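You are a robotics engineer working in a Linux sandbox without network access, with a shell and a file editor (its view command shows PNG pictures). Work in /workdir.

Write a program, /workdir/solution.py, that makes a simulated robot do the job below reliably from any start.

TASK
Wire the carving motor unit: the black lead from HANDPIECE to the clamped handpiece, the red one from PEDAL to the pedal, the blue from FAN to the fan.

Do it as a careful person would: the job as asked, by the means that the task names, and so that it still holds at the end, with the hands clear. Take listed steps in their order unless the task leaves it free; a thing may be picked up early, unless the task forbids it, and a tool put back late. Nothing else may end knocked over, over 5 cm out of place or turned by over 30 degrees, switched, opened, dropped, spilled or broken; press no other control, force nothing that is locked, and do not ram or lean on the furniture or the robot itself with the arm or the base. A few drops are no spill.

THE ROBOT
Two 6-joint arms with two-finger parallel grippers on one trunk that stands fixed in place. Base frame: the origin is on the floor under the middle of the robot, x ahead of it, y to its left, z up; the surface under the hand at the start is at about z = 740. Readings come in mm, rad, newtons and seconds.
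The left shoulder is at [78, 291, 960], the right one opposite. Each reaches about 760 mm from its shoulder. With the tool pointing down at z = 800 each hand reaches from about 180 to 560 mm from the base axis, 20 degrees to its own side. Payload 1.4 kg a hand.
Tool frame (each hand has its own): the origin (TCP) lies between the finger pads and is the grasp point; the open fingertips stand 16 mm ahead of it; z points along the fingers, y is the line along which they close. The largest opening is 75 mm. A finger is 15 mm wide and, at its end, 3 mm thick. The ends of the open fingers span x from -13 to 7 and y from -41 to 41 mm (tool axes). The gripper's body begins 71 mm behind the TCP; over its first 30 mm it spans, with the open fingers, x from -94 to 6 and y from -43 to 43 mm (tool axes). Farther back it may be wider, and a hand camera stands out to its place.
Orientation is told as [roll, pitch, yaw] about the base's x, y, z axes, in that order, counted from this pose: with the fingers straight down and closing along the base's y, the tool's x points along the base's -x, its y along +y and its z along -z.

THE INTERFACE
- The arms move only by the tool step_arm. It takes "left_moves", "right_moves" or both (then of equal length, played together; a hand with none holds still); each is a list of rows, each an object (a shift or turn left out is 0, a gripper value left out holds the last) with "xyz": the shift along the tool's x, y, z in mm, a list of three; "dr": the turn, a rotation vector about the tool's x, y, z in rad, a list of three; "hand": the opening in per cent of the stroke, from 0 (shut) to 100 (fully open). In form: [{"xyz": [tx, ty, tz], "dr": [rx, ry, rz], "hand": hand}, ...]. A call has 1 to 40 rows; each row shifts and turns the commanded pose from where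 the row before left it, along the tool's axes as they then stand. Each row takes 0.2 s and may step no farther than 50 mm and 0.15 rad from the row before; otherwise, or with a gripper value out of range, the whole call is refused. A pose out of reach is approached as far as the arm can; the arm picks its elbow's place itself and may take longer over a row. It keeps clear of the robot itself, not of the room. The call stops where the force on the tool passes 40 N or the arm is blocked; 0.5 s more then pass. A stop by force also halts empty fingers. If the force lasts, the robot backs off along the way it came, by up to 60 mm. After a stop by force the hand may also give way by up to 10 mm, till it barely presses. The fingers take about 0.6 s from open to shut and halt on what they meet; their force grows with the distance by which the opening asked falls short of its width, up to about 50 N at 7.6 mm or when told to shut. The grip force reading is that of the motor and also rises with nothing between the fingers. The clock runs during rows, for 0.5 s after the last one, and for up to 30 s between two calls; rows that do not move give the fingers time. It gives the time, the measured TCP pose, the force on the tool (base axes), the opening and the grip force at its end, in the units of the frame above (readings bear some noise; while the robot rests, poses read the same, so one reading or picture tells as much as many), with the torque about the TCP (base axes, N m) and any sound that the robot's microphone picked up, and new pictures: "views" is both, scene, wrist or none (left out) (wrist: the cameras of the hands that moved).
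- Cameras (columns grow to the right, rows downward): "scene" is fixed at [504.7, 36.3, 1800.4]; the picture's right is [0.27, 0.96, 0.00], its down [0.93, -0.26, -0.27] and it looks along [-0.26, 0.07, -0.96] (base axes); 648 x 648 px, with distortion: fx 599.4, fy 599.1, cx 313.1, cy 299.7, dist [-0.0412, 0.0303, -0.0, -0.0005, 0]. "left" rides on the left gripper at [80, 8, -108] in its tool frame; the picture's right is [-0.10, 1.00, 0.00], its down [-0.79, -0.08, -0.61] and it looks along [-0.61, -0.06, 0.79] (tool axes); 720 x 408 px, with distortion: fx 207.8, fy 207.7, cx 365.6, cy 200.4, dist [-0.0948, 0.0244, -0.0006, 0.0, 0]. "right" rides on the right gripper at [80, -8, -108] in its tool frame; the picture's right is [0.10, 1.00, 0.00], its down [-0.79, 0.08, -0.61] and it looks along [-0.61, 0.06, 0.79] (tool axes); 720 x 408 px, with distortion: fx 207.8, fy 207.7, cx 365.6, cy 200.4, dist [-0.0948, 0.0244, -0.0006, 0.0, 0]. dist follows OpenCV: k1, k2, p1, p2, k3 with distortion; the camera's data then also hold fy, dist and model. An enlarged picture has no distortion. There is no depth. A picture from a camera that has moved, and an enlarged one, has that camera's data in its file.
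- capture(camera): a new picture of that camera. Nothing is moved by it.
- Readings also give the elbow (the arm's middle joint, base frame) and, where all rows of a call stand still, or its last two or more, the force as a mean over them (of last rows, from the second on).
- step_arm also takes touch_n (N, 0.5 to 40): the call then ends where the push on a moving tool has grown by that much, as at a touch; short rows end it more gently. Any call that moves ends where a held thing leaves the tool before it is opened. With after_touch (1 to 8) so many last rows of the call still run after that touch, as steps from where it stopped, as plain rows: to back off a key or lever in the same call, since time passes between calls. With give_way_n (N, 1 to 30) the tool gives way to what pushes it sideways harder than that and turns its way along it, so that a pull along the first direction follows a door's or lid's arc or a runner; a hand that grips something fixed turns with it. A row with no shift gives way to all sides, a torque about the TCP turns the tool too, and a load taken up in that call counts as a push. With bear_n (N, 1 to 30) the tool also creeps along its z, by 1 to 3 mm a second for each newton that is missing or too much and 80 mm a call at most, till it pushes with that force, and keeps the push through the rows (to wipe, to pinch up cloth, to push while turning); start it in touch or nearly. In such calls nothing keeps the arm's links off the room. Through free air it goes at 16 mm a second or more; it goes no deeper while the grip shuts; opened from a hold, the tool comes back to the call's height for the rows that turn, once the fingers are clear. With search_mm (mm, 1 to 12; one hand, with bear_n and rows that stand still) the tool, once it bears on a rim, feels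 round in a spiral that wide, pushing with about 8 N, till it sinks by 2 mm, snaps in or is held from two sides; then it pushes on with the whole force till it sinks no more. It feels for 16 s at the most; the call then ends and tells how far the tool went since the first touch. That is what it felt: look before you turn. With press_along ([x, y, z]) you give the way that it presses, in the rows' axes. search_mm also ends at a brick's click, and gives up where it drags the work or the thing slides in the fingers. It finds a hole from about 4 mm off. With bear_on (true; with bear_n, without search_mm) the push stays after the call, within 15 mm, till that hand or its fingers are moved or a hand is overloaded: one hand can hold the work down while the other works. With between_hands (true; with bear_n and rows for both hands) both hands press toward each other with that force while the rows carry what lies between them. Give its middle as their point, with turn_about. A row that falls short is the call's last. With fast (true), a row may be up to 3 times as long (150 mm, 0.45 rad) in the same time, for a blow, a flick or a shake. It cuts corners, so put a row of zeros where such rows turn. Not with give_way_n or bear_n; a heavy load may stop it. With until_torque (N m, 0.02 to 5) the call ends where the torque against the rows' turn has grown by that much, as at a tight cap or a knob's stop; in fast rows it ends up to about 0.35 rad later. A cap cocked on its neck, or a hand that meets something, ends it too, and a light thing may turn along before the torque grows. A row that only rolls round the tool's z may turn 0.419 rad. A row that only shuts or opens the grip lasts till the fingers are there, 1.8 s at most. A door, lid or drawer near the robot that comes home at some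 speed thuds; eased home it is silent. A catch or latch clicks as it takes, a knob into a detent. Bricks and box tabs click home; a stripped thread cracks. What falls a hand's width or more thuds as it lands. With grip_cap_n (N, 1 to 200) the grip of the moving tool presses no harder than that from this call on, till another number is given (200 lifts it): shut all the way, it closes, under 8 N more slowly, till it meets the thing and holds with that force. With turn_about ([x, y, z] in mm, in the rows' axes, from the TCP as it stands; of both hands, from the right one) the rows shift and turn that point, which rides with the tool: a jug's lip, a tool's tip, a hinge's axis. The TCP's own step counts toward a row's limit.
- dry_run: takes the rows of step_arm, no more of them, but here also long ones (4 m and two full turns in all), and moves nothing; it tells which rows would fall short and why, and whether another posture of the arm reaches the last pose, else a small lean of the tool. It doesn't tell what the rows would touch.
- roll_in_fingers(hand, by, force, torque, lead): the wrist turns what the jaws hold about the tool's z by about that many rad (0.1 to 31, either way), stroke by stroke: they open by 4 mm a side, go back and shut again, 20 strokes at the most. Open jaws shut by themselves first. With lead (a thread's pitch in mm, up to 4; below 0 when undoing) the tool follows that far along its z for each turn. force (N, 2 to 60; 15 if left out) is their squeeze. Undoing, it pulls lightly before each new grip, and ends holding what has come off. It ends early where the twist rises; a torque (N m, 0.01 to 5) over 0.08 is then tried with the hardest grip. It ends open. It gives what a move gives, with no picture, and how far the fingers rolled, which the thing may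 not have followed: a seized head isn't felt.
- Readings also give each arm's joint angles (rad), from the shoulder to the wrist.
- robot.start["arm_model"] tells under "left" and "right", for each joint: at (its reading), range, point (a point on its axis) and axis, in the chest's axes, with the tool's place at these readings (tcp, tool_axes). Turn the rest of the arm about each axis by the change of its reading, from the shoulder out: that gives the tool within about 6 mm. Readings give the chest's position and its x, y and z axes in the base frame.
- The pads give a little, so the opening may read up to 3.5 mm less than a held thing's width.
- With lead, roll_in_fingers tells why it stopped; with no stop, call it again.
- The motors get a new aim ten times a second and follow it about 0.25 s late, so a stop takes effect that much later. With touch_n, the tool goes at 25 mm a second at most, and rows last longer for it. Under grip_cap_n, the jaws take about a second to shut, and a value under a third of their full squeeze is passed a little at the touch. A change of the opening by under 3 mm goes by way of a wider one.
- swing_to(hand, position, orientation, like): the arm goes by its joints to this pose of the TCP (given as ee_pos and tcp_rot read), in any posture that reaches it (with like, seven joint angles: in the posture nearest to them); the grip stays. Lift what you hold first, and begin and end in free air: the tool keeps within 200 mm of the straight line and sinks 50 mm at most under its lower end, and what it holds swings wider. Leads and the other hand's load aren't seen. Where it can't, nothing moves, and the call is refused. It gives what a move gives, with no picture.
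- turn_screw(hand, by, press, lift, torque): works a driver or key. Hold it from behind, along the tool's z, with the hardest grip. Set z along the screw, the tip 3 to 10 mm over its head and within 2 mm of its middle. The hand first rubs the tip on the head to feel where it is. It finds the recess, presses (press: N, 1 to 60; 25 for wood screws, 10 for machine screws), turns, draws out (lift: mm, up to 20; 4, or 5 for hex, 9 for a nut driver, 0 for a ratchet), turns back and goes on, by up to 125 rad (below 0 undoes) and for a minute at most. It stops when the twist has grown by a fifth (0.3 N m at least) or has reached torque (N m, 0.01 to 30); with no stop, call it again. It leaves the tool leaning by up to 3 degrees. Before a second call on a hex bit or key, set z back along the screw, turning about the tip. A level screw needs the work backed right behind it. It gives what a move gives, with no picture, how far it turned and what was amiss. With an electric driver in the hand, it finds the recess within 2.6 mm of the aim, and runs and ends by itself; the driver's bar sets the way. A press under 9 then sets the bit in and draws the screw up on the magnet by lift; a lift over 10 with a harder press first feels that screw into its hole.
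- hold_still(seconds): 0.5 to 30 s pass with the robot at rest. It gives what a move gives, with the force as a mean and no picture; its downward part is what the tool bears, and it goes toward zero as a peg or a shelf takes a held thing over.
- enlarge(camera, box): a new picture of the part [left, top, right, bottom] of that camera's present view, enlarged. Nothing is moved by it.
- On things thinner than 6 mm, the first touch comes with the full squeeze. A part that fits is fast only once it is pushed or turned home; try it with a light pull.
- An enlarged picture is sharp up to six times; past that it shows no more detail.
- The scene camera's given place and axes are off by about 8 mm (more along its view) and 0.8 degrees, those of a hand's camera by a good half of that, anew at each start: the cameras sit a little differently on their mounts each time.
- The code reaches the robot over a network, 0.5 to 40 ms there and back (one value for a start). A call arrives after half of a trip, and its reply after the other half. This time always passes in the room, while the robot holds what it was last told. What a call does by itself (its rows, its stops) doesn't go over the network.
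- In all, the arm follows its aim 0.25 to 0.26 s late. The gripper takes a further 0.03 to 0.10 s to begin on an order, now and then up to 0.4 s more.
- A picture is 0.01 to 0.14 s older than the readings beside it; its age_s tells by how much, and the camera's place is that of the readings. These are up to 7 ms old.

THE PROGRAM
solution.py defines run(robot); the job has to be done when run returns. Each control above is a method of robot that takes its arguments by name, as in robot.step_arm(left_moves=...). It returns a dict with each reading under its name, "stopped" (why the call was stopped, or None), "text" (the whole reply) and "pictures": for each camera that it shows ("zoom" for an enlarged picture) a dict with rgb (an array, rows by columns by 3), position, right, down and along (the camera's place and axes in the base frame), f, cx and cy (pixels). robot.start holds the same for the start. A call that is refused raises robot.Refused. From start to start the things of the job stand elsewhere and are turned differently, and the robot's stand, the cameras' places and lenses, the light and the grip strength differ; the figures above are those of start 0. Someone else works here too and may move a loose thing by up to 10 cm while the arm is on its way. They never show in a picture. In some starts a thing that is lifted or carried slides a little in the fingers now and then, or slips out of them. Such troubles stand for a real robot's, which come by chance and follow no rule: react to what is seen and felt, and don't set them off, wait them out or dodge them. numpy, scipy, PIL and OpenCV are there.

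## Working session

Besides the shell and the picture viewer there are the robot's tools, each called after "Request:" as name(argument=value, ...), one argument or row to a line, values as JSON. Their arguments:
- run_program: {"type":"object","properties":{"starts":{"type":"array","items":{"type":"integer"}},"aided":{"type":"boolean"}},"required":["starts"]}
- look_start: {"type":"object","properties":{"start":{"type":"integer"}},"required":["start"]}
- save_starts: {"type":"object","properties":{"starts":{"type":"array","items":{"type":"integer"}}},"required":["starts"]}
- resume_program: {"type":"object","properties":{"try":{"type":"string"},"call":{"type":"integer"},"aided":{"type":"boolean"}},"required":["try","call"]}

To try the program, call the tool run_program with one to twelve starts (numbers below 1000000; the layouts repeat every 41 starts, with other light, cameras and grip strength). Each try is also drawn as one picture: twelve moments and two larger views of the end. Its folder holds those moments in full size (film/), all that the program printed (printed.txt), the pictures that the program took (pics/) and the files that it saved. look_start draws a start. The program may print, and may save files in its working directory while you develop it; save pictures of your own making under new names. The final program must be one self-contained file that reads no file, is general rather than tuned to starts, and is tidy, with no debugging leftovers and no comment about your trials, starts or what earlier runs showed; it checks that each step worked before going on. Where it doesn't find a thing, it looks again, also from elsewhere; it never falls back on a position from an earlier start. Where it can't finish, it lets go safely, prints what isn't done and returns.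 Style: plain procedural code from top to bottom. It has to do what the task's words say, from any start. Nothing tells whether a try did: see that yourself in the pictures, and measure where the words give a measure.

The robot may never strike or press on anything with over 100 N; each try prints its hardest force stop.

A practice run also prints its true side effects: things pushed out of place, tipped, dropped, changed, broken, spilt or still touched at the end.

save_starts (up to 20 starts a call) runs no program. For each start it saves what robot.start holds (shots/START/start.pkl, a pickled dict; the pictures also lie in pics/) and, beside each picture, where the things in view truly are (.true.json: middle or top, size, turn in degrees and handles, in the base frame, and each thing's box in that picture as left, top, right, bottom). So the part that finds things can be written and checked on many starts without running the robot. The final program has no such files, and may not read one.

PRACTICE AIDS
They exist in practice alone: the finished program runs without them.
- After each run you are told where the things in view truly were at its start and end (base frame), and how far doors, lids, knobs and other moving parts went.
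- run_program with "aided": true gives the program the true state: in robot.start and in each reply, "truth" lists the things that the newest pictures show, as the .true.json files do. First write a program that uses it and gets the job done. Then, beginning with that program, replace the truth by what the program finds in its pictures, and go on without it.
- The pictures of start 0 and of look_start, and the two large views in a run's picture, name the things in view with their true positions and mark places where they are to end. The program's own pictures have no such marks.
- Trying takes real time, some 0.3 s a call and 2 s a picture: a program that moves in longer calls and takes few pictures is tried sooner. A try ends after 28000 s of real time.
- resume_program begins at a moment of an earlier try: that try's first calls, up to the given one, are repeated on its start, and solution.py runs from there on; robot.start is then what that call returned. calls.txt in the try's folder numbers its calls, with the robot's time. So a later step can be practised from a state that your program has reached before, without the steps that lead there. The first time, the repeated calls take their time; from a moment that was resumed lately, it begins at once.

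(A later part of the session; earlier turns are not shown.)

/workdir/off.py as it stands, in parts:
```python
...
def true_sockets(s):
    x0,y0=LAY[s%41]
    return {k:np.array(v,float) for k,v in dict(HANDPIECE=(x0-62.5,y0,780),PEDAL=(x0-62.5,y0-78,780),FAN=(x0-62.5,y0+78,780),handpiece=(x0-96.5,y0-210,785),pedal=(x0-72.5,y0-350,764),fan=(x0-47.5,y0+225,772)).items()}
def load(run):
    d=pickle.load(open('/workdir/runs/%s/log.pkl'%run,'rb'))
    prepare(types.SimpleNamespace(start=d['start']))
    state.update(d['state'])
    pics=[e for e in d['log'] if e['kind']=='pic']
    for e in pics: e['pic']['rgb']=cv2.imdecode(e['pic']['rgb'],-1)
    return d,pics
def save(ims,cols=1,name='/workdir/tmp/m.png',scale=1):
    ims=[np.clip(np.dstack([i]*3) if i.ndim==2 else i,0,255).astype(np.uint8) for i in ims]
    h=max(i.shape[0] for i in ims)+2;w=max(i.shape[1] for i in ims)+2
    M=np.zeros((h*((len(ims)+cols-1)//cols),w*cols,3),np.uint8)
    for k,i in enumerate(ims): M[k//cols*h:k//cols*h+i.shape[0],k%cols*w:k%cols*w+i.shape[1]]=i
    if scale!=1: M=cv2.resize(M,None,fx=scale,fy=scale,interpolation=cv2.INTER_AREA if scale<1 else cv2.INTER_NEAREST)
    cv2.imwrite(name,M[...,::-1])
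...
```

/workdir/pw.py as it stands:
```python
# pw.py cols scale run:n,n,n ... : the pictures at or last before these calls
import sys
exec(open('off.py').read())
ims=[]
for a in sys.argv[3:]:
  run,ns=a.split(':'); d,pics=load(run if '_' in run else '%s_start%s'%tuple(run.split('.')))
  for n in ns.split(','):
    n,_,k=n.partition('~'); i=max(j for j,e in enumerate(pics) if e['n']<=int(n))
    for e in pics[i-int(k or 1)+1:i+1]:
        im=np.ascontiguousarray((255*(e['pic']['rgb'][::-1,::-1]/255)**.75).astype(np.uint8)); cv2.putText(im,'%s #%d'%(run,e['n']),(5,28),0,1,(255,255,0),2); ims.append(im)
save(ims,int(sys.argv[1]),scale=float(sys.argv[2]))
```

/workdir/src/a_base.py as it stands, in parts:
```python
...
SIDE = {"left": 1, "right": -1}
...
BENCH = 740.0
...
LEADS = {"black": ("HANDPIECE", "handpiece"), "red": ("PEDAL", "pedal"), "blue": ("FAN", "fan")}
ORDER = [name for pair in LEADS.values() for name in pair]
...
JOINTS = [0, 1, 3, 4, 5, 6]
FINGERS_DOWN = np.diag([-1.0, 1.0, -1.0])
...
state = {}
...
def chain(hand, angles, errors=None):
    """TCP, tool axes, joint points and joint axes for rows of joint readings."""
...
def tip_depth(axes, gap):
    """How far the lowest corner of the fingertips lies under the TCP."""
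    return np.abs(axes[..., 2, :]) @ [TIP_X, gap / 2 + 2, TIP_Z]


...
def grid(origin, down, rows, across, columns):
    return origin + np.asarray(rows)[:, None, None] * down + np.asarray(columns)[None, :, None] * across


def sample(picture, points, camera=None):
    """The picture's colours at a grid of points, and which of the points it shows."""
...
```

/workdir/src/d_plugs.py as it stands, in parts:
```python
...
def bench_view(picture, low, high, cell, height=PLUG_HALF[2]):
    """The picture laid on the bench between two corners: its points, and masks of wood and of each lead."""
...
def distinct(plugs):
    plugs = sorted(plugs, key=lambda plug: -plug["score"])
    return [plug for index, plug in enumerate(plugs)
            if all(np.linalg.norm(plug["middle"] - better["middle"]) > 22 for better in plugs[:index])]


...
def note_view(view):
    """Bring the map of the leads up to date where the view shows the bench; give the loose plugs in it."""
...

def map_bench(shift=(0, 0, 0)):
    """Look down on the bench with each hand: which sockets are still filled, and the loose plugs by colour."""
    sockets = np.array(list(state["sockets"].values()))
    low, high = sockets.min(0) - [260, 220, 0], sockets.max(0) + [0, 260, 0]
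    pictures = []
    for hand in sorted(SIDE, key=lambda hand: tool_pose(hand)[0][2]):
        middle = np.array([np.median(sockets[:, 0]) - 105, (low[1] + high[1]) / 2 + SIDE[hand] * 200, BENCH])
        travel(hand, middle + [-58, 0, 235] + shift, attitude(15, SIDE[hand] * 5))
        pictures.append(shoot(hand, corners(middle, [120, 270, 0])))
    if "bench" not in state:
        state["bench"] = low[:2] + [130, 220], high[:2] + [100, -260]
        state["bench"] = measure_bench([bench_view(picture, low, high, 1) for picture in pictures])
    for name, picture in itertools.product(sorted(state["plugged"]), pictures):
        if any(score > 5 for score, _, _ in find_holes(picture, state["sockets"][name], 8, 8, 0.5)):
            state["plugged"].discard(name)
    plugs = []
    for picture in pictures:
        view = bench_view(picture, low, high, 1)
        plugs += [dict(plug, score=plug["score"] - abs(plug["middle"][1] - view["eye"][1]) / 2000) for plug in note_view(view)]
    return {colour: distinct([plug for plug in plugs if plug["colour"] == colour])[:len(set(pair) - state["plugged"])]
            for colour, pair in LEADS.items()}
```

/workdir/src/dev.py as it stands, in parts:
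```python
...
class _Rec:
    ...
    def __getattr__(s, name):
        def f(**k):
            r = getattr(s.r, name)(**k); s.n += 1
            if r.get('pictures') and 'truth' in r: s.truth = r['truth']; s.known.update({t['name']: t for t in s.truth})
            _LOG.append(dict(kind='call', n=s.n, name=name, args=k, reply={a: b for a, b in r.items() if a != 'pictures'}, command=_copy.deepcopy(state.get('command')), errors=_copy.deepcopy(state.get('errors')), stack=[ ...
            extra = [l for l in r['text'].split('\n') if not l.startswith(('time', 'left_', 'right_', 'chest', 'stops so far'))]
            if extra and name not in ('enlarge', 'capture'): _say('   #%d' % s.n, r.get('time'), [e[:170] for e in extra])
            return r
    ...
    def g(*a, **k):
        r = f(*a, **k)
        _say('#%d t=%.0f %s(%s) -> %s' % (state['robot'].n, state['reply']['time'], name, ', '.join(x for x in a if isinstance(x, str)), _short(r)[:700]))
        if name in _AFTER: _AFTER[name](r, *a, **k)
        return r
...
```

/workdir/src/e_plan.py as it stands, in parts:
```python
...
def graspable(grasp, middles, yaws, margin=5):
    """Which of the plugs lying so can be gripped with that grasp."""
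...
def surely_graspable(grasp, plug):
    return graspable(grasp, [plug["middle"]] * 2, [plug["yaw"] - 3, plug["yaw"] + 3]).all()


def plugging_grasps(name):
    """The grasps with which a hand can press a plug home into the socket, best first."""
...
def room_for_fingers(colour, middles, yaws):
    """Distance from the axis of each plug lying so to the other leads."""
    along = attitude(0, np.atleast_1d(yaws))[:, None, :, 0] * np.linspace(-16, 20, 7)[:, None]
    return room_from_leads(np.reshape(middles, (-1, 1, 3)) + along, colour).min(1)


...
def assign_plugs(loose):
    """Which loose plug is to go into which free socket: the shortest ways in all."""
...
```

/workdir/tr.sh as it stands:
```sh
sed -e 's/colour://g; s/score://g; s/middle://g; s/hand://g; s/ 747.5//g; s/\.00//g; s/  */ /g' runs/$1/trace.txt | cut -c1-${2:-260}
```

View /workdir/tmp/m.png

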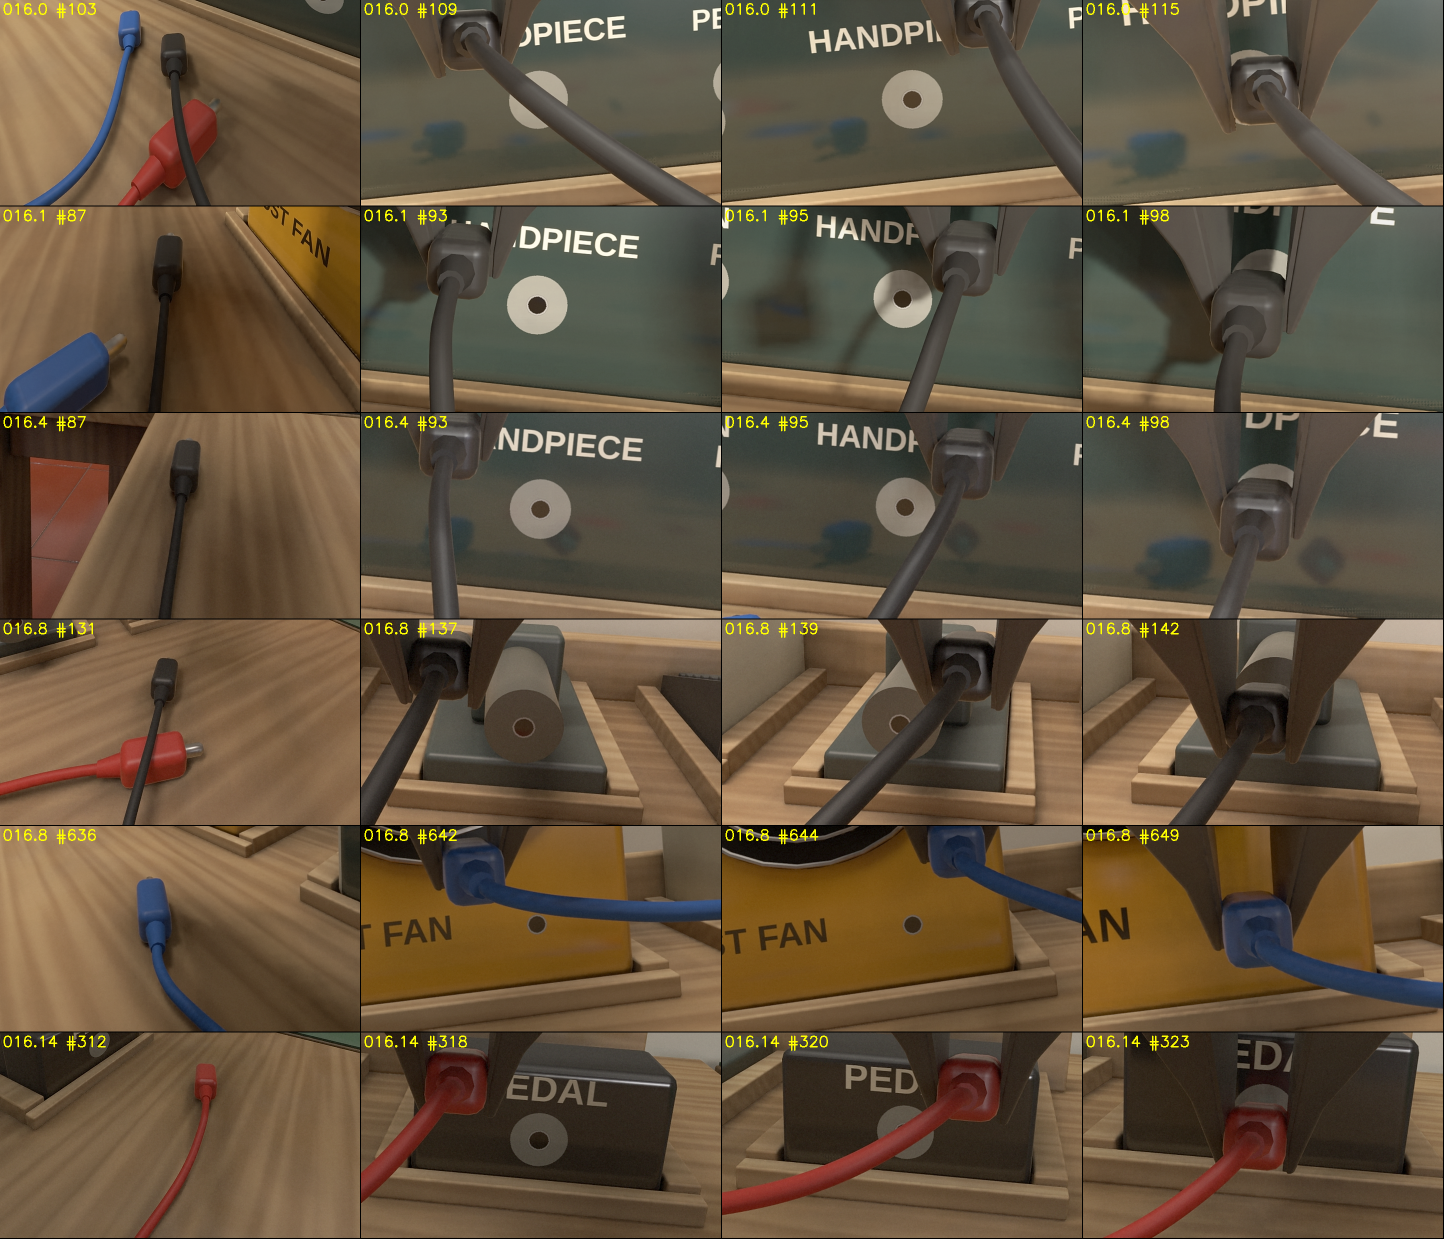

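```bash
cd /workdir && sed -i "s/'chest', 'stops so far'))\]/'chest', 'stops so far')) and 'joints allow' not in l]/" src/dev.py && sed -i 's#| cut#| grep -v "^ .[0-9]* [0-9.]* ..[a-z]* joints allow[^,]*,[^,]*$" | cut#' tr.sh && cat > t24.py <<'P'
import sys
exec(open('off.py').read())
R=[]
for run in sorted(glob.glob('runs/%s_start*'%sys.argv[1])):
    d,pics=load(run[5:]); last=None
    for e in d['log']:
        if e['kind']=='call' and e['stack'][-3:]==['pick','g','set_gap'][:0]+e['stack'][-3:] and 'set_gap' in e['stack'] and 'pick' in e['stack'] and 'let_go' not in e['stack']: g=e
        if e['kind']!='aim': continue
        first=last is None or not np.array_equal(last['tip'],e['tip']); last=e
        if not first or not e['true']: continue
        h=e['hand']; tcp,ax,_,_=chain(h,np.array(g['reply'][h+'_joint angles'])[JOINTS],g['errors'][h])
        tz=tcp[0,2]-tip_depth(ax[0],14)-BENCH
        pin=e['pose'][0]+e['pose'][1]@e['tip']; tr=np.array(e['true']['centre'])+[25,0,25*np.sin(np.radians(e['true']['tilt']-90))]-e['tsock']
        loc=e['target']+[5,0,-1]
        R.append([tz,*(tr-(pin-loc)),*(tr-(pin-e['sock'])),np.linalg.norm((tcp[0]-state['model'][h]['point'][0])[:2]),SIDE[h]])
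R=np.array(R); print(R[np.argsort(R[:,0])]); print(R.mean(0),R.std(0))
for c in (1,4,3):
    p=np.polyfit(R[:,0],R[:,c],1); print(c,p.round(2).tolist(),(R[:,c]-np.polyval(p,R[:,0])).std())
P
python t24.py 016; sh tr.sh 016_start4 | grep path | tail -6
```

```text
[[ -0.4   3.8  -0.2  -1.3   4.    0.4  -0.7 369.8  -1. ]
 [ -0.3   0.5   2.4  -0.9   0.8   1.7  -0.2 312.2  -1. ]
 [  0.1   4.    0.3   1.5   2.4   0.3   2.5 352.1  -1. ]
 [  0.3   1.4  -2.4   0.7   1.2  -2.4   0.9 353.3  -1. ]
 [  0.4   1.2   0.2   2.    0.7   0.2   1.9 423.9  -1. ]
 [  0.4   0.4   0.5  -0.2   0.6   0.8  -0.  223.6  -1. ]
 [  0.5   5.6   0.1  -1.4  -0.7  -0.4   1.4 365.8  -1. ]
 [  0.5  -0.3  -1.8  -0.6  -1.4  -1.7   0.4 328.9  -1. ]
 [  0.6   5.3   0.5   2.2   2.9   1.    3.  240.5  -1. ]
 [  0.6   6.    1.5  -0.8   1.5   1.3   0.4 330.3  -1. ]
 [  0.6   6.8   0.8   2.1   3.4   0.4   3.1 453.   -1. ]
 [  0.6   6.2   0.9   0.3   1.8   1.1   2.  236.   -1. ]
 [  0.8   2.4  -2.2   0.9   3.1  -2.    0.7 380.9   1. ]
 [  0.9  -1.1   0.2   1.7  -1.    0.4   1.8 314.7  -1. ]
 [  0.9  -1.2   0.3  -3.   -1.1   0.9  -2.9 403.   -1. ]
 [  0.9  -2.6  -2.1   1.4   0.6  -1.7   0.7 384.6   1. ]
 [  0.9   5.2  -1.8  -0.5   3.3  -1.9  -0.2 381.    1. ]
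 [  1.1  -2.4  -0.8   0.9  -2.4  -0.6   0.9 363.2  -1. ]
 [  1.1   9.8  -0.3   0.6   5.4  -0.8   1.6 352.1   1. ]
 [  1.1  -0.9  -0.1   1.8  -0.5   0.2   1.8 349.1   1. ]
 [  1.1   0.2  -1.9   0.6   0.2  -1.2   0.8 300.3   1. ]
 [  1.2   7.1  -1.2  -1.    4.7  -1.4  -0.3 493.6   1. ]
 [  1.3   5.9   2.   -1.4   3.    1.5  -0.3 312.5  -1. ]
 [  1.4   0.8   2.3   0.9   0.6   1.7   0.4 385.1  -1. ]
 [  1.7   5.2   1.5   1.7   3.7   1.8   1.4 380.7  -1. ]
 [  1.7  -5.8   0.5  -0.6  -5.9   0.6  -0.9 478.2  -1. ]
 [  1.8  -2.   -2.7   1.   -1.6  -2.8   1.1 423.4   1. ]
 [  1.9  -0.6   0.4   2.8  -0.9   0.8   2.3 485.5  -1. ]
 [  1.9  -0.5   0.8   3.2   2.5   1.1   1.9 338.9  -1. ]
 [  2.2   0.4  -1.2  -0.1   0.1  -1.4  -1.  411.9   1. ]
 [  2.3   1.9  -1.6   1.1  -0.5  -1.8   1.9 432.4   1. ]
 [  2.4   1.4  -1.6  -1.9  -0.9  -1.4  -0.9 374.4   1. ]
 [  2.4  11.4  -2.2  -2.2   4.8  -2.4   0.  426.9   1. ]
 [  2.7  -2.6  -1.9  -1.1  -2.7  -1.4  -1.2 392.8   1. ]
 [  2.8  -4.4  -3.    1.4  -4.4  -2.3   1.4 348.6   1. ]
 [  4.1  -2.1   0.3   2.5   0.1   0.6   1.2 573.1  -1. ]
 [  5.   -0.3   1.1   0.   -1.9   1.1   0.1 574.3  -1. ]
 [  5.3  -4.2   0.4   0.7  -3.4   0.8  -0.2 635.5  -1. ]
 [  5.6  -0.6  -1.6  -2.8  -3.2  -1.8  -1.4 527.8   1. ]
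 [  6.6  -9.2   0.2   2.   -8.5   0.6   1.  570.7  -1. ]
 [  7.5  -5.5   1.   -0.7  -5.5   1.3  -0.9 668.9  -1. ]]
[  1.8   1.1  -0.3   0.3   0.1  -0.2   0.6 401.3  -0.3] [ 1.8  4.3  1.4  1.5  3.   1.4  1.3 99.9  1. ]
1 [-1.25, 3.4] 3.661869817007164
4 [-1.07, 2.06] 2.3446687382776368
3 [-0.03, 0.39] 1.518646400661156
 path -2.4,0,-1 -1.0,0,-1 -0.7,0,-1 1.2,-1,1 3.6,-1,1 5.4,-2,1 10.2,-2,2* 7.3,0,-0 5.0,3,-2 6.8,0,-2
 path -2.2,-0,-0 -1.9,-0,-2 -0.5,-0,-2 1.5,-1,-1 5.4,-2,1 7.2,-1,1 7.7,-0,-1* 7.3,-1,-1 6.5,-1,-2 7.8,-1,-1
 path 0.2,1,2 0.5,1,0 1.2,1,-1 1.4,-0,-2 2.2,-1,-2 4.2,-1,-1 7.0,-2,-0 12.8,-2,1* 9.8,0,-2 8.7,1,-2 9.6,-0,-2
 path -4.0,1,-0 -3.5,1,-0 -1.5,1,1 0.9,2,2 3.8,3,2 9.0,3,4* 5.3,1,0 4.3,-1,-1 5.0,1,0
 path -5.1,-1,-1 -4.4,-0,-1 -0.1,3,2 3.0,3,2 7.5,4,3* 4.4,2,1 2.7,-1,0 4.2,1,0
 path 1.8,-0,2 2.9,-1,2 3.2,-0,1 3.1,0,-1 4.5,2,-1 7.8,3,-1 10.2,3,0 11.9,4,0 14.1,3,-1* 12.5,-0,-3 11.8,-1,-3 13.1,-1,-2
```

```bash
cd /workdir && cat > maps.py <<'P'
# maps.py cols scale run[:first-last] ... : the bench at each mapping, with what was done after it
import sys
exec(open('off.py').read())
ims=[]
for a in sys.argv[3:]:
    run,_,span=a.partition(':'); d,pics=load('%s_start%s'%tuple(run.split('.')))
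    M=[e for e in pics if e['by']=='map_bench']; lo,hi=map(int,(span or '1-99').split('-'))
    h=state['sockets']['HANDPIECE']; o=np.r_[h[0]+25,h[1]+450,747.5]; cell=1.5
    g=grid(o,-X,np.arange(0,290,cell),-Y,np.arange(0,960,cell))
    px=lambda q:(int((o[1]-q[1])/cell),int((o[0]-q[0])/cell))
    for k in range(lo,min(hi+1,len(M)//2)):
        l,r=sorted(M[2*k:2*k+2],key=lambda e:e['pic']['hand']); state['errors']=l['errors']
        a_,b_=sample(l['pic'],g)[0],sample(r['pic'],g)[0]; w=g.shape[1]//2
        im=np.ascontiguousarray((255*(np.hstack([a_[:,:w],b_[:,w:]])/230).clip(0,1)**.8).astype(np.uint8))
        n0=M[2*k+1]['n']; n1=M[2*k+2]['n'] if 2*k+2<len(M) else 1e9; prev=None
        for e in d['log']:
            if e['kind']=='call' and n0<e['n']<n1 and 'set_gap' in e['stack']:
                hd='left' if 'left_moves' in e['args'] else 'right'; p=px(chain(hd,np.array(e['reply'][hd+'_joint angles'])[JOINTS])[0][0])
                col=(0,255,0) if hd=='left' else (255,255,0)
                if e['args'][hd+'_moves'][0]['hand']==0: prev=p; cv2.circle(im,p,6,col,1)
                elif prev: cv2.arrowedLine(im,prev,p,col,1,tipLength=8/(np.hypot(*np.subtract(p,prev))+8))
        cv2.putText(im,'%s/%d #%d'%(run[4:],k,n0),(3,14),0,.5,(255,255,255),1); ims.append(im)
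save(ims,int(sys.argv[1]),scale=float(sys.argv[2]))
P
python maps.py 3 0.8 016.19:1-6 016.10:1-9 016.17:1-6 016.14:1-9
```

```text
(no output)
```

View /workdir/tmp/m.png

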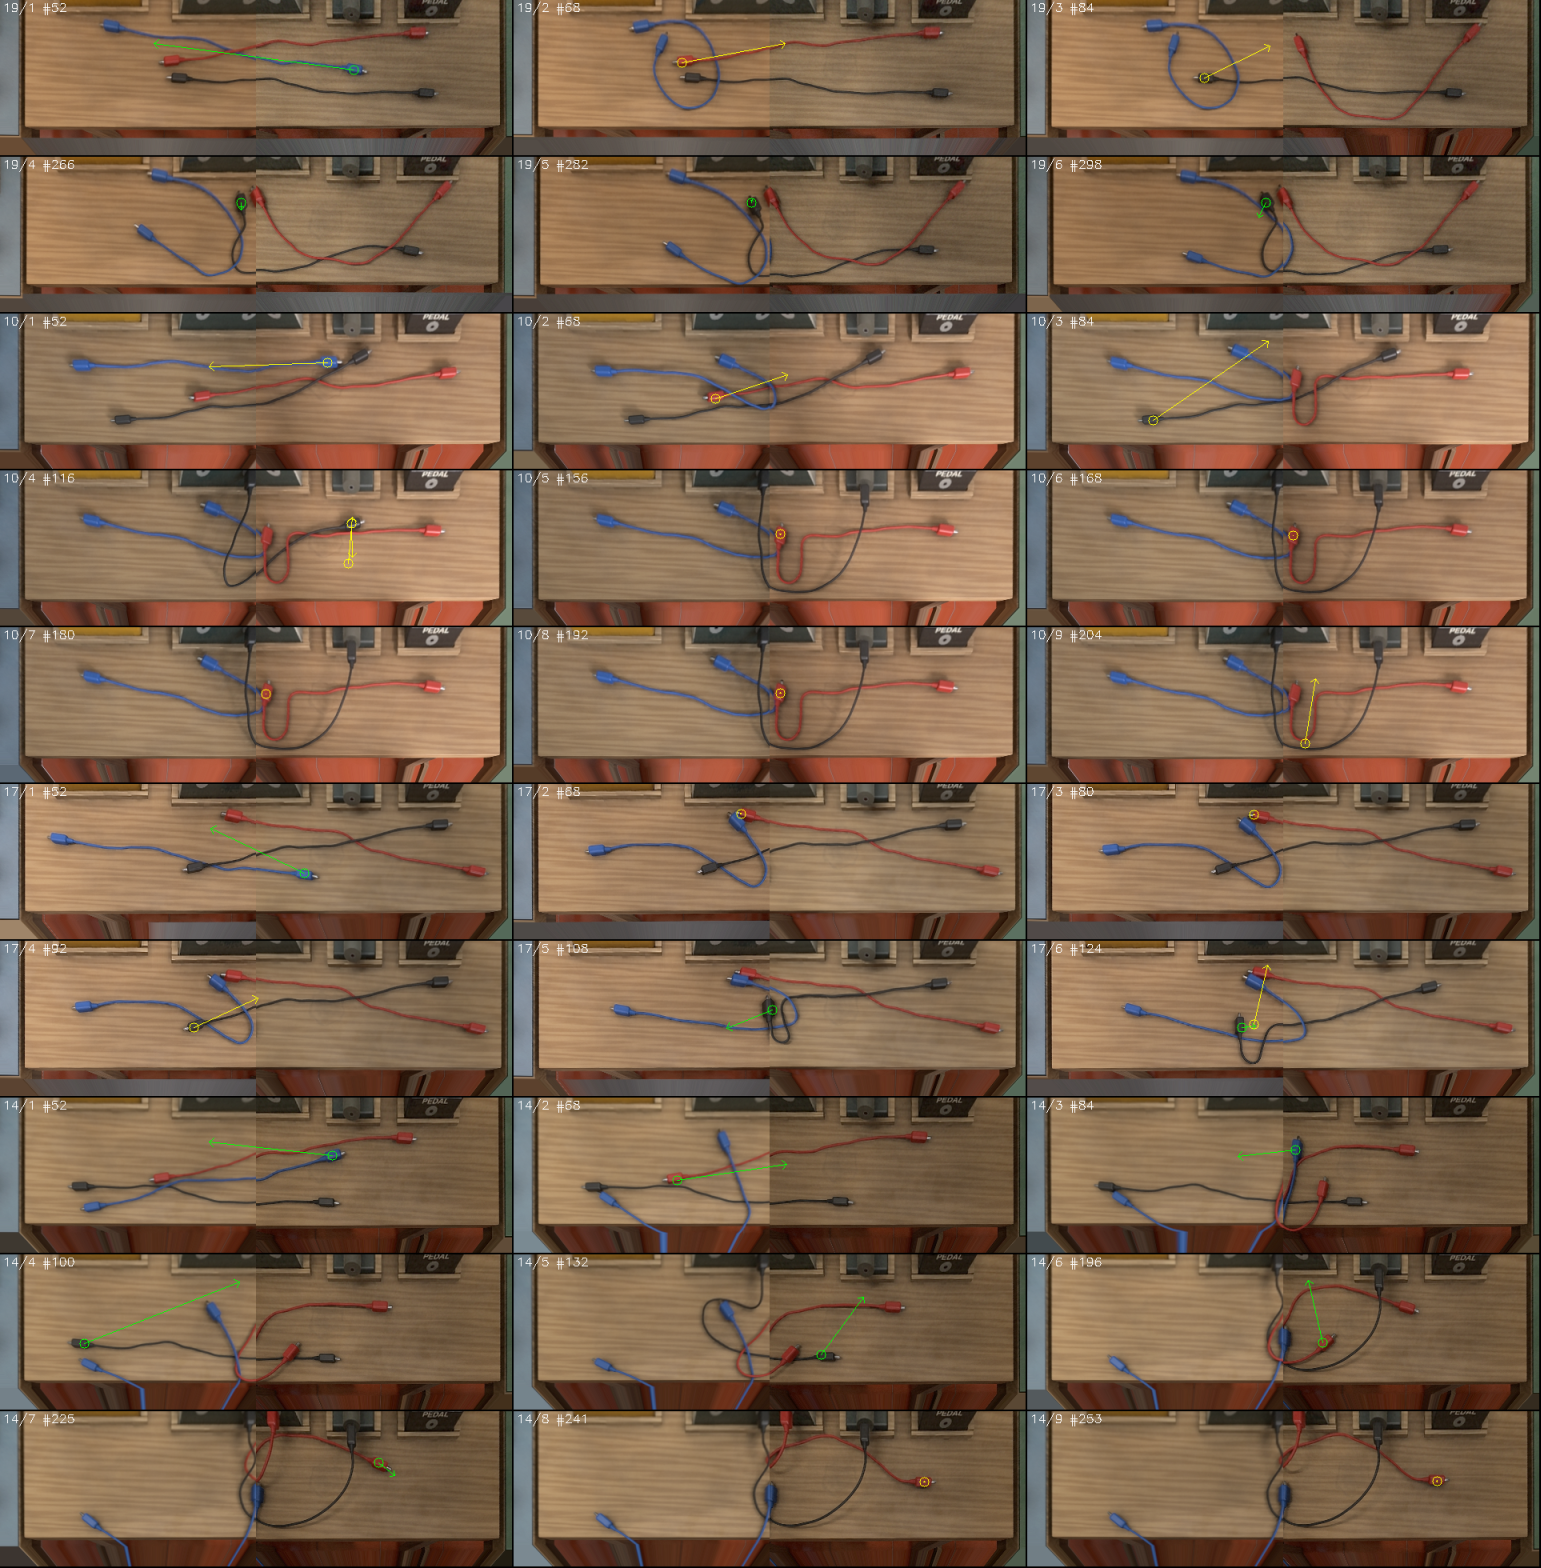

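```bash
cd /workdir && for s in 0 1 4 8 10 14 17 19; do echo -n "$s: "; grep "set_gap" runs/016_start$s/trace.txt | awk '{ if ($NF<27) printf "%s ", $NF}'; echo; done; for s in 1 8 10 17; do echo == $s; sh tr.sh 016_start$s 220 | grep -i "stopped\|pop\|thud" | head -5; done; python maps.py 3 0.8 016.19:7-12 016.0:1-6 016.1:1-6 016.4:1-6 016.8:1-6
```

```text
0: 14.10 14.10 14.10 14.10 14.10 14.10 14.10 14.10 14.10 14.10 13.80 14.10 
1: 14.10 14.10 14.10 14.10 18.60 18.20 2.30 14.10 0.00 14.10 14.10 14.10 14.10 14.10 14.10 14.10 14.10 
4: 14.00 14.00 14.00 14.20 14.20 14.00 0.00 0.00 13.80 14.00 14.00 14.00 14.00 
8: 14.00 14.00 14.00 14.00 14.00 14.00 14.00 14.00 14.00 14.00 14.00 14.00 14.00 14.00 14.00 14.00 14.00 14.00 
10: 14.00 14.00 14.00 14.00 14.20 19.60 19.60 19.60 19.60 2.80 14.00 14.00 14.00 19.20 19.40 18.80 14.20 14.20 19.60 
14: 13.90 14.00 14.10 14.10 14.10 14.00 14.10 19.50 19.70 19.90 13.90 14.10 14.00 19.50 18.60 19.50 
17: 14.00 0.00 0.00 14.00 14.00 14.00 14.00 14.00 14.00 0.00 
19: 14.20 14.20 13.90 14.20 14.20 14.20 14.20 14.20 14.20 
== 1
 #278 445.6 ["right joints allow a turn about the tool's z of: [1.92, -2.443]", 'stopped in row 1 (right hand): the force on the tool passed its limit at 40 N (the readings are from after the stop); the commanded pose is
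 #297 479.1 ["right joints allow a turn about the tool's z of: [1.92, -2.443]", 'stopped in row 1 (right hand): the force on the tool passed its limit at 40 N (the readings are from after the stop); the commanded pose is
 #396 656.4 ["right joints allow a turn about the tool's z of: [1.92, -2.269]", 'heard: snap', 'stopped in row 4 (right hand): the arm was blocked; the commanded pose is now the measured one']
 #471 783.5 ["right joints allow a turn about the tool's z of: [2.269, -1.92]", 'heard: snap', 'stopped in row 4 (right hand): the arm was blocked; the commanded pose is now the measured one']
== 8
 #151 271.2 ["right joints allow a turn about the tool's z of: [1.745, -2.443]", 'stopped in row 4 (right hand): the arm was blocked; the commanded pose is now the measured one']
 #164 288.9 ["right joints allow a turn about the tool's z of: [1.92, -2.443]", 'stopped in row 4 (right hand): the arm was blocked; the commanded pose is now the measured one']
 #177 306.7 ["right joints allow a turn about the tool's z of: [1.745, -2.443]", 'stopped in row 4 (right hand): the arm was blocked; the commanded pose is now the measured one']
 #192 327.9 ["right joints allow a turn about the tool's z of: [1.92, -2.443]", 'stopped in row 4 (right hand): the arm was blocked; the commanded pose is now the measured one']
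 #206 348.4 ["right joints allow a turn about the tool's z of: [1.92, -2.443]", 'stopped in row 4 (right hand): the arm was blocked; the commanded pose is now the measured one']
== 10
 #228 425.9 ["right joints allow a turn about the tool's z of: [2.269, -1.745]", 'heard: pop']
== 17
 #48 81.1 ["right joints allow a turn about the tool's z of: [2.269, -2.094]", 'stopped in row 5 (right hand): the force on the tool passed its limit at 40 N (the readings are from after the stop); the commanded pose is 
```

View /workdir/tmp/m.png

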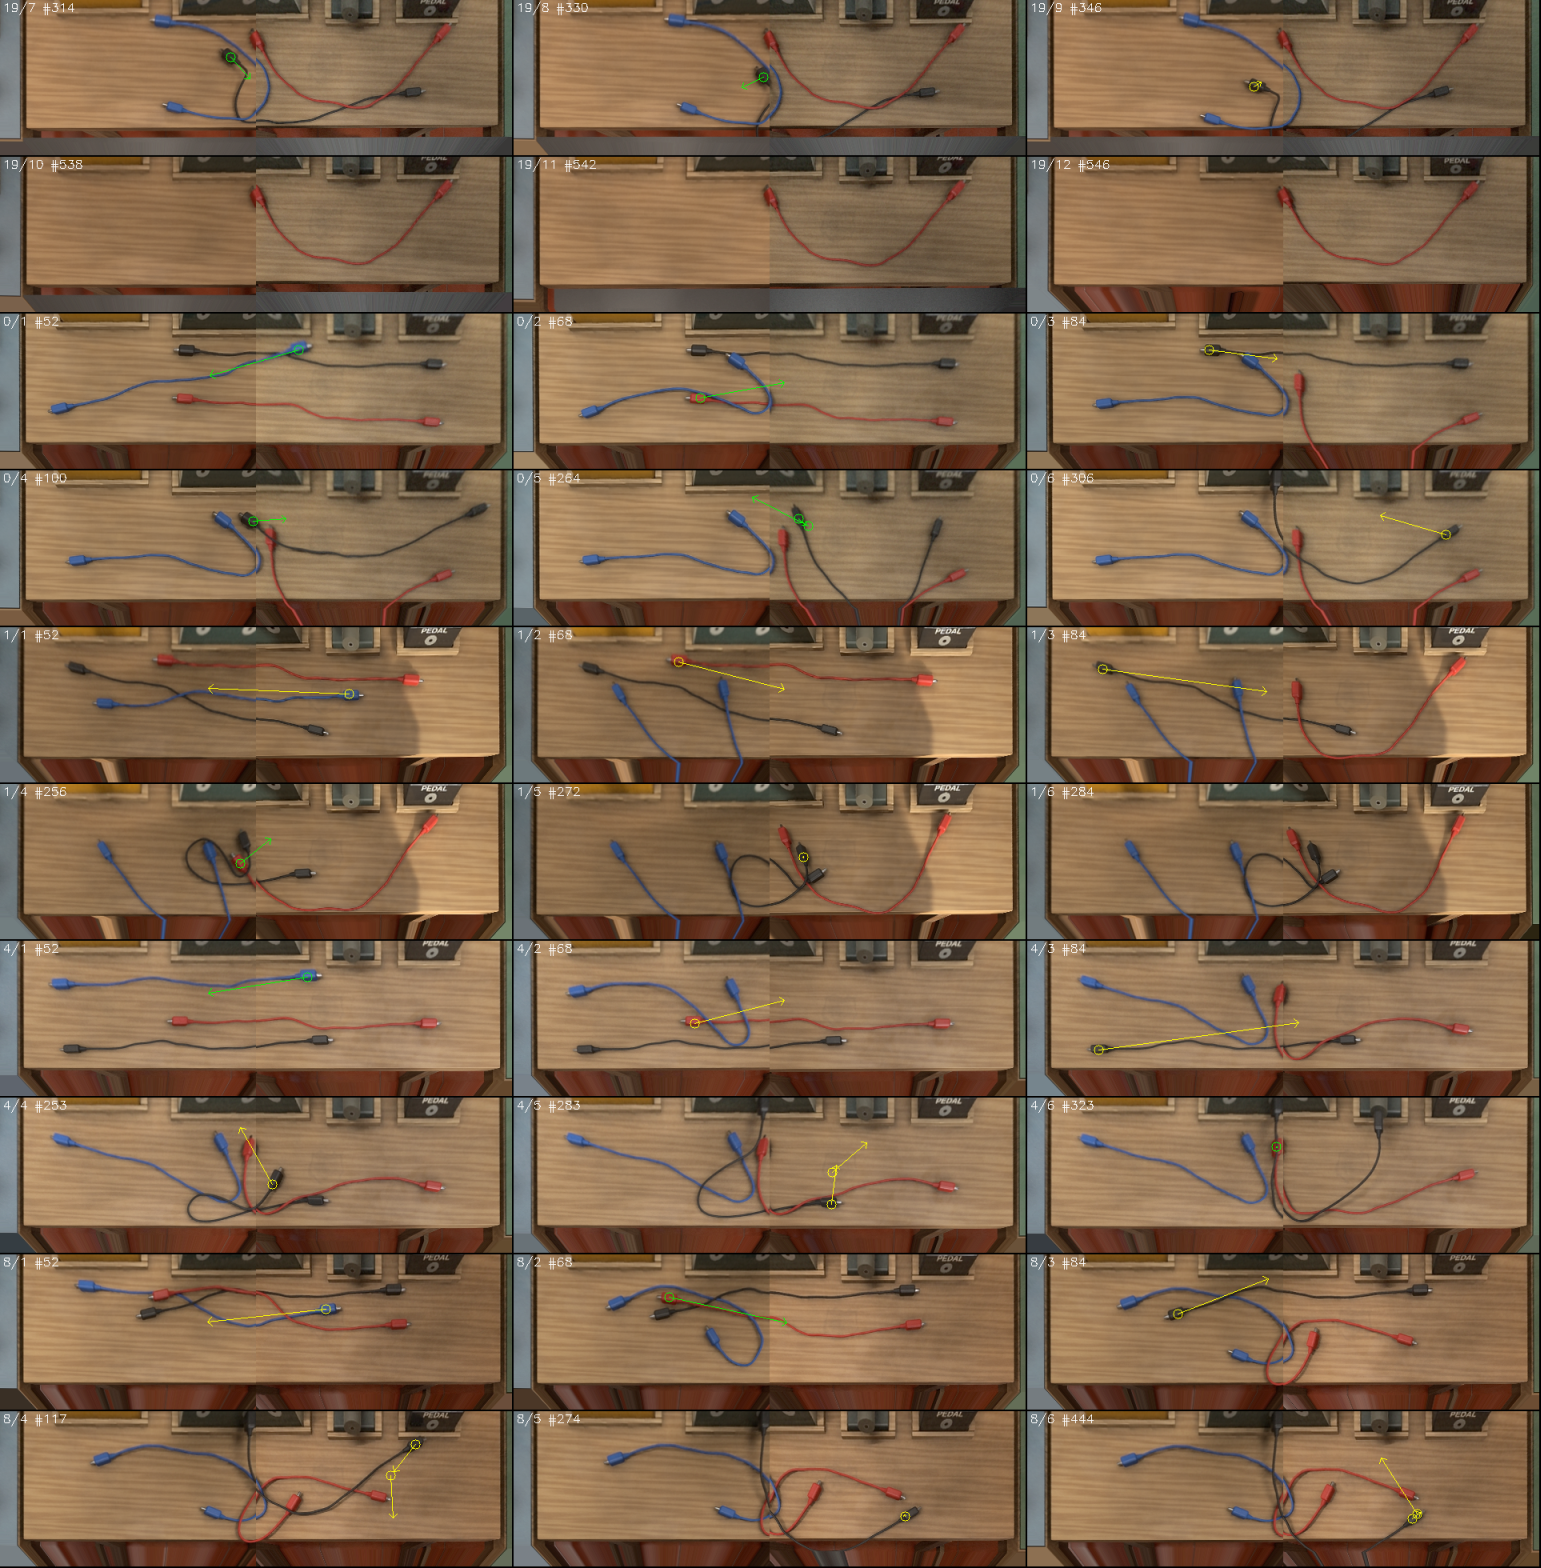

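```bash
cd /workdir && grep "true tip" runs/016_start8/trace.txt | sed 's/ *true tip//; s/  */ /g; s/\.//g; s/model.*//' | tr '\n' ' '; echo; sh tr.sh 016_start8 | grep path | tail -10 | head -3; cat > t25.py <<'P'
exec(open('off.py').read())
for run in sorted(glob.glob('runs/016_*'))+['runs/012_start12']:
    d,pics=load(run[5:])
    M=[e for e in pics if e['by']=='map_bench']; P=[]
    state['map']={c:np.zeros((0,2)) for c in LEADS}
    for e in M[2:4]:
        state.update(errors=e['errors'],sockets=e['sockets'],plugged=e['plugged'])
        S=np.array(list(state['sockets'].values())); low,high=S.min(0)-[260,220,0],S.max(0)+[0,260,0]
        P+=note_view(bench_view(e['pic'],low,high,1))
    a=assign_plugs({c:distinct([p for p in P if p['colour']==c])[:2] for c in LEADS})
    o=[]
    for n in ORDER:
        p=a[n]; G=plugging_grasps(n); g=[g for g in G if surely_graspable(g,p)]
        why='%s%d'%(g[0]['hand'][0],g[0]['lean']) if g else 'CLEAR' if any(graspable(g,p['middle'],p['yaw'],-99)[0] for g in G) else 'REACH(%.0f,%.0f,%.0f)'%(*p['middle'][:2],p['yaw'])
        o.append(why+'+crowd'*int(room_for_fingers(p['colour'],p['middle'],p['yaw'])[0]<17))
    print(run[9:],o)
print(state['model']['left']['range'].round(2).tolist())
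yaws=np.arange(-150,151,5)
for lean in (27,44):
  for x in (280,400,520):
    o=[]
    for y in (-200,-50,100,250,400,550):
        g=dict(hand='left',lean=lean,ahead=14,roll=0,flip=0,lift=0); ok=graspable(g,[[x,y,747.5]]*len(yaws),yaws,-999)
        o.append('%d..%d'%(yaws[ok].min(),yaws[ok].max())+'*'*int(np.diff(yaws[ok]).max(initial=5)>5) if ok.any() else '-')
    print(lean,x,o)
P
python t25.py
```

```text
 [-65 2 1 ] 92   [-35 2 4 ] 81   [-05 -1 4 ] 82   [05 5 4 ] 82   [-05 1 7 ] 82   [-15 3 1 ] 82   [-15 -3 8 ] 81   [-15 6 8 ] 81   [-25 -3 3 ] 81   [-15 8 3 ] 81   [05 1 1 ] 92   [-95 -3 -3 ] 82   [-105 3 -3 ] 86   [-185 0 3 ] 71   [-155 1 -5 ] 72   [-155 -3 3 ] 72   [-155 5 1 ] 72   [-155 -6 -2 ] 72   [-155 6 -3 ] 72   [15 1 0 ] 97   [-15 1 3 ] 93   [-15 -2 0 ] 92   [05 2 1 ] 93   [-45 -1 1 ] 92   [-55 -3 1 ] 92   [-55 1 1 ] 92   [-65 -1 4 ] 92   [-55 -2 -3 ] 92   [-85 -5 4 ] 91   [-75 2 5 ] 91   [-105 -8 0 ] 91   [-105 3 1 ] 91   [25 0 1 ] 92  
 path -0.8,-0,-2 0.5,-0,-1 4.2,-1,1 6.3,-1,2 7.3,0,0 7.2,2,-2 8.4,2,-1 10.1,2,-1 12.3,3,0 13.8,3,1 14.6,2,1 17.6,4,3 13.6,2,0
 path -0.1,1,-0 0.3,1,-1 4.6,-0,1 5.3,0,1 5.1,0,-0 6.1,1,0 6.9,1,1 9.0,1,2 10.1,0,3 11.0,1,4 11.5,1,4 6.5,-0,-0
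 path -2.7,2,-3 -0.1,1,-2 3.8,2,0 6.2,1,1 7.0,1,1 6.7,0,-2 7.8,0,-1 9.7,1,-1 12.2,1,1 13.5,1,0 15.1,1,2 16.9,2,3 12.2,1,-1
start0 ['CLEAR', 'r18', 'r44', 'REACH(282,-246,-94)', 'CLEAR+crowd', 'l48']
start1 ['r44', 'REACH(294,-180,-105)', 'CLEAR', 'r36', 'l44', 'REACH(345,216,87)']
start10 ['r44', 'CLEAR+crowd', 'r44', 'r36', 'REACH(493,-207,-88)+crowd', 'REACH(487,256,90)']
start14 ['l44', 'l36', 'CLEAR+crowd', 'REACH(501,-147,-93)', 'l44', 'l48']
start17 ['r44+crowd', 'r18+crowd', 'CLEAR', 'r27', 'l44', 'l48']
start19 ['r44', 'REACH(251,-239,-93)', 'r44', 'CLEAR', 'l44', 'CLEAR']
start4 ['r44', 'CLEAR', 'r44', 'r36', 'CLEAR', 'CLEAR']
start8 ['r44', 'r27', 'CLEAR+crowd', 'r36', 'l44', 'CLEAR']
start12 ['l44', 'r36+crowd', 'r48', 'r18', 'l44+crowd', 'CLEAR']
[[-2.58, 3.02], [-1.54, 2.06], [0.03, 3.05], [-1.54, 1.54], [0.03, 3.11], [-2.06, 2.06]]
27 280 ['-130..0', '-150..45', '-140..60', '-110..85', '-75..125', '-55..150']
27 400 ['-', '-145..55', '-135..75', '-110..95', '-85..120', '-65..140']
27 520 ['-', '-80..5', '-115..70', '-110..100', '-90..115', '-55..110']
44 280 ['-140..5', '-150..35', '-130..45', '-95..70*', '-60..110*', '-40..140']
44 400 ['-110..-5', '-135..45', '-120..65', '-100..85', '-75..110', '-55..130']
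44 520 ['-', '-100..25', '-110..60', '-100..85', '-80..105', '-55..110']
```

```bash
cd /workdir && cat > t26.py <<'P'
import sys
exec(open('off.py').read())
for a in sys.argv[1:]:
    run,name,k=a.split(':'); d=pickle.load(open('runs/%s_start%s/log.pkl'%tuple(run.split('.')),'rb'))
    for e in [e for e in d['log'] if e['kind']=='aim' and e['name']==name and 'path' in e][:int(k)]:
        t=e['true']; tr=np.array(t['centre'])+[25,0,25*np.sin(np.radians(t['tilt']-90))]-e['tsock']; pin=e['pose'][0]+e['pose'][1]@e['tip']
        off=tr-(pin-e['target']-[5,0,0])
        print(a,e['n'],tr,t['tilt'],Rotation.from_matrix(e['pose'][1]@FINGERS_DOWN).as_euler('yxz',degrees=True).round(),' '.join('%.0f'%(p+off)[0] for p in e['path']))
P
python t26.py 016.8:fan:10 016.4:HANDPIECE:10 016.0:HANDPIECE:4 016.0:fan:1 016.1:fan:1 016.4:fan:1
```

```text
016.8:fan:10 648 [-4.5 -1.   1.9] 92 [-52.   2.  -0.] -5 -4 -0 2 3 3 4 6 8 9 10 13 9
016.8:fan:10 667 [-5.5 -3.   1.9] 92 [-52.   2.  -0.] -5 -5 -1 0 -0 1 2 4 5 6 6 1
016.8:fan:10 684 [-5.5  1.   1.9] 92 [-52.   1.  -0.] -8 -5 -1 1 2 2 3 4 7 8 10 12 7
016.8:fan:10 702 [-6.5 -1.   4.9] 92 [-52.   1.  -0.] -8 -4 -1 1 0 2 3 4 5 5 6 1
016.8:fan:10 719 [-5.5 -2.  -2.1] 92 [-52.   1.  -0.] -7 -3 -1 2 3 3 3 5 5 6 7 7 2
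016.8:fan:10 737 [-8.5 -5.   4.4] 91 [-52.   1.  -1.] -7 -3 -1 1 1 2 2 3 4 5 6 6 1
016.8:fan:10 755 [-7.5  2.   5.4] 91 [-51.   1.  -0.] -7 -2 0 3 3 3 4 5 5 7 8 8 2
016.8:fan:10 774 [-10.5  -8.    0.4] 91 [-51.  -1.  -2.] -6 -3 -1 1 1 1 2 3 4 5 5 6 2
016.8:fan:10 791 [-10.5   3.    1.4] 91 [-52.  -0.  -1.] -6 -5 -1 1 2 2 4 7 9 9 10 11 7
016.8:fan:10 840 [2.5 0.  1.9] 92 [-50.   0.  -1.] 4 4 7 10 14 11 11 11
016.4:HANDPIECE:10 97 [-8.5  0.   1.4] 91 [-46.   0.  -0.] -5 -3 -1 0 1 2 5 8 11 12 13 9
016.4:HANDPIECE:10 113 [-8.5 -3.   2.4] 91 [-46.   0.   0.] -4 -1 1 2 3 3 4 8 10 13 14 15 9
016.4:HANDPIECE:10 131 [-8.5  4.   2.4] 91 [-46.   0.  -0.] -4 -3 -1 2 2 3 4 5 6 8 8 2
016.4:HANDPIECE:10 148 [-9.5  1.   4.6] 89 [-46.   0.   0.] -3 -1 2 2 2 3 5 6 6 7 8 2
016.4:HANDPIECE:10 165 [-9.5  0.  -1.4] 89 [-46.   0.   0.] -5 -2 1 2 2 2 3 5 9 12 13 9
016.4:HANDPIECE:10 181 [-10.5  -4.    3.6] 89 [-46.   0.  -0.] -4 -3 0 1 1 3 3 4 5 6 7 1
016.4:HANDPIECE:10 197 [-9.5  5.   4.6] 89 [-46.   0.  -0.] -5 -2 1 2 2 3 4 5 7 7 8 2
016.4:HANDPIECE:10 213 [-11.5  -5.    0.6] 89 [-46.   0.  -0.] -3 -2 1 2 2 3 4 6 6 7 8 2
016.4:HANDPIECE:10 230 [-11.5   7.   -0.4] 89 [-46.  -0.   0.] -4 -1 1 2 2 3 4 5 6 6 7 2
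016.4:HANDPIECE:10 266 [-1.5 -1.  -0.9] 88 [-46.   0.   0.] 1 3 3 5 7 9 14 11 9 11
016.0:HANDPIECE:4 114 [-7.5 -2.   0.2] 79 [-45.   0.  -0.] -2 -0 1 1 2 2 3 4 5 6 6 2
016.0:HANDPIECE:4 129 [-9.5 -4.  -0.8] 79 [-45.   0.  -0.] -2 0 1 1 1 2 3 3 5 5 6 1
016.0:HANDPIECE:4 144 [-9.5  2.  -0.8] 79 [-45.   0.  -0.] -1 1 2 3 3 3 5 6 8 9 10 10 5
016.0:HANDPIECE:4 160 [-7.5 -2.   2.2] 79 [-45.  -0.  -0.] -4 -2 1 1 2 2 3 4 4 5 6 1
016.0:fan:1 450 [-3.5  0.   2.9] 92 [-51.   0.   0.] -1 1 1 2 2 5 7 9 11 10 9 10
016.1:fan:1 536 [-2.5 -3.   1.9] 92 [-51.  -0.  -0.] -1 1 3 3 5 6 8 14 11 10 11
016.4:fan:1 461 [-6.5 -2.   1.9] 92 [-51.   0.   0.] -1 0 1 0 2 5 8 9 12 10 9 10
```

```bash
cd /workdir && for s in 4 1 17; do sh tr.sh 016_start$s 200 | grep -v "joints allow" | grep -B3 -A1 "set_gap.*-> 0$" | grep -v "^--"; done | cut -c1-170; python pw.py 4 0.5 016.4:327,339 016.17:72,84 016.10:160 016.14:245 016.19:270 016.1:276
```

```text
#323 t=524 plan_shift(PEDAL) -> ({left,lean:30,ahead:5,roll:0,flip:0,lift:4}, {red,0.81,[439.7 -99.1],yaw:20})
#326 t=531 look_near(left) -> {red,0.94,[444. -58.6],yaw:0}
 true [447.0, -60.0, 747.0] 90 err [-3. 1.4 0.5]
#329 t=537 set_gap(left) -> 0
 pose ([441.7 -58.6 759.1], att[-31. 0. 0.]) tip z 1.7
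#335 t=545 plan_shift(PEDAL) -> ({left,lean:45,ahead:-2.50,roll:-12,flip:0,lift:2.50}, {red,0.73,[439.7 -99.1],yaw:20})
#338 t=552 look_near(left) -> {red,0.85,[440.5 -24.1],yaw:24}
 true [443.0, -25.0, 747.0] 90 err [-2.5 0.9 0.5]
#341 t=558 set_gap(left) -> 0
 pose ([452.2 -24.1 769.2], att[-48. -13. 25.]) tip z 11.6
#348 t=565 plan_shift(handpiece) -> ({left,lean:30,ahead:0,roll:0,flip:0,lift:4}, {black,0.73,[ 355.8 -188. ],yaw:-20})
#351 t=574 look_near(left) -> {black,0.77,[ 290.3 -179.2 ],yaw:-103.50}
 true [298.0, -178.0, 748.0] 90 err [-7.7 -1.2 -0.5]
#354 t=580 set_gap(left) -> 0
 pose ([ 299.8 -184.7 761.9], att[ -31. 1. -103.]) tip z 4.5
#68 t=121 plan_shift(PEDAL) -> ({right,lean:45,ahead:6.50,roll:-12,flip:0,lift:2.50}, {red,0.73,[352. 15.7],yaw:60})
#71 t=130 look_near(right) -> {red,0.85,[371.8 131.1],yaw:76.50}
 true [376.0, 122.0, 747.0] 90 err [-4.2 9.1 0.5]
#74 t=136 set_gap(right) -> 0
 pose ([371.5 137. 770.8], att[-48. -13. 76.]) tip z 13.3
#80 t=146 plan_shift(PEDAL) -> ({right,lean:45,ahead:6.50,roll:-12,flip:0,lift:2.50}, {red,0.75,[352. 15.7],yaw:40})
#83 t=154 look_near(right) -> {red,0.91,[368.8 132.1],yaw:79.50}
 true [373.0, 122.0, 747.0] 90 err [-4.2 10.1 0.5]
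#86 t=160 set_gap(right) -> 0
 pose ([370.3 137.3 771.4], att[-48. -13. 79.]) tip z 13.9
#209 t=386 plan_haul(red, PEDAL) -> ({red,cable:True,[351. -2.3],yaw:73.51}, {right,lean:35,ahead:0,roll:0,flip:0,lift:0}, {red,cable:True,[255.2 -56.4],yaw:73.51})
#212 t=397 look_near(right) -> {red,cable:True,[355.6 -3.5],yaw:75.69}
 true [389.0, 118.0, 747.0] 90 err [ -33.4 -121.5 0.5]
#215 t=403 set_gap(right) -> 0
 pose ([354. -2.3 756.3], att[-35. 0. 76.]) tip z -0.9
```

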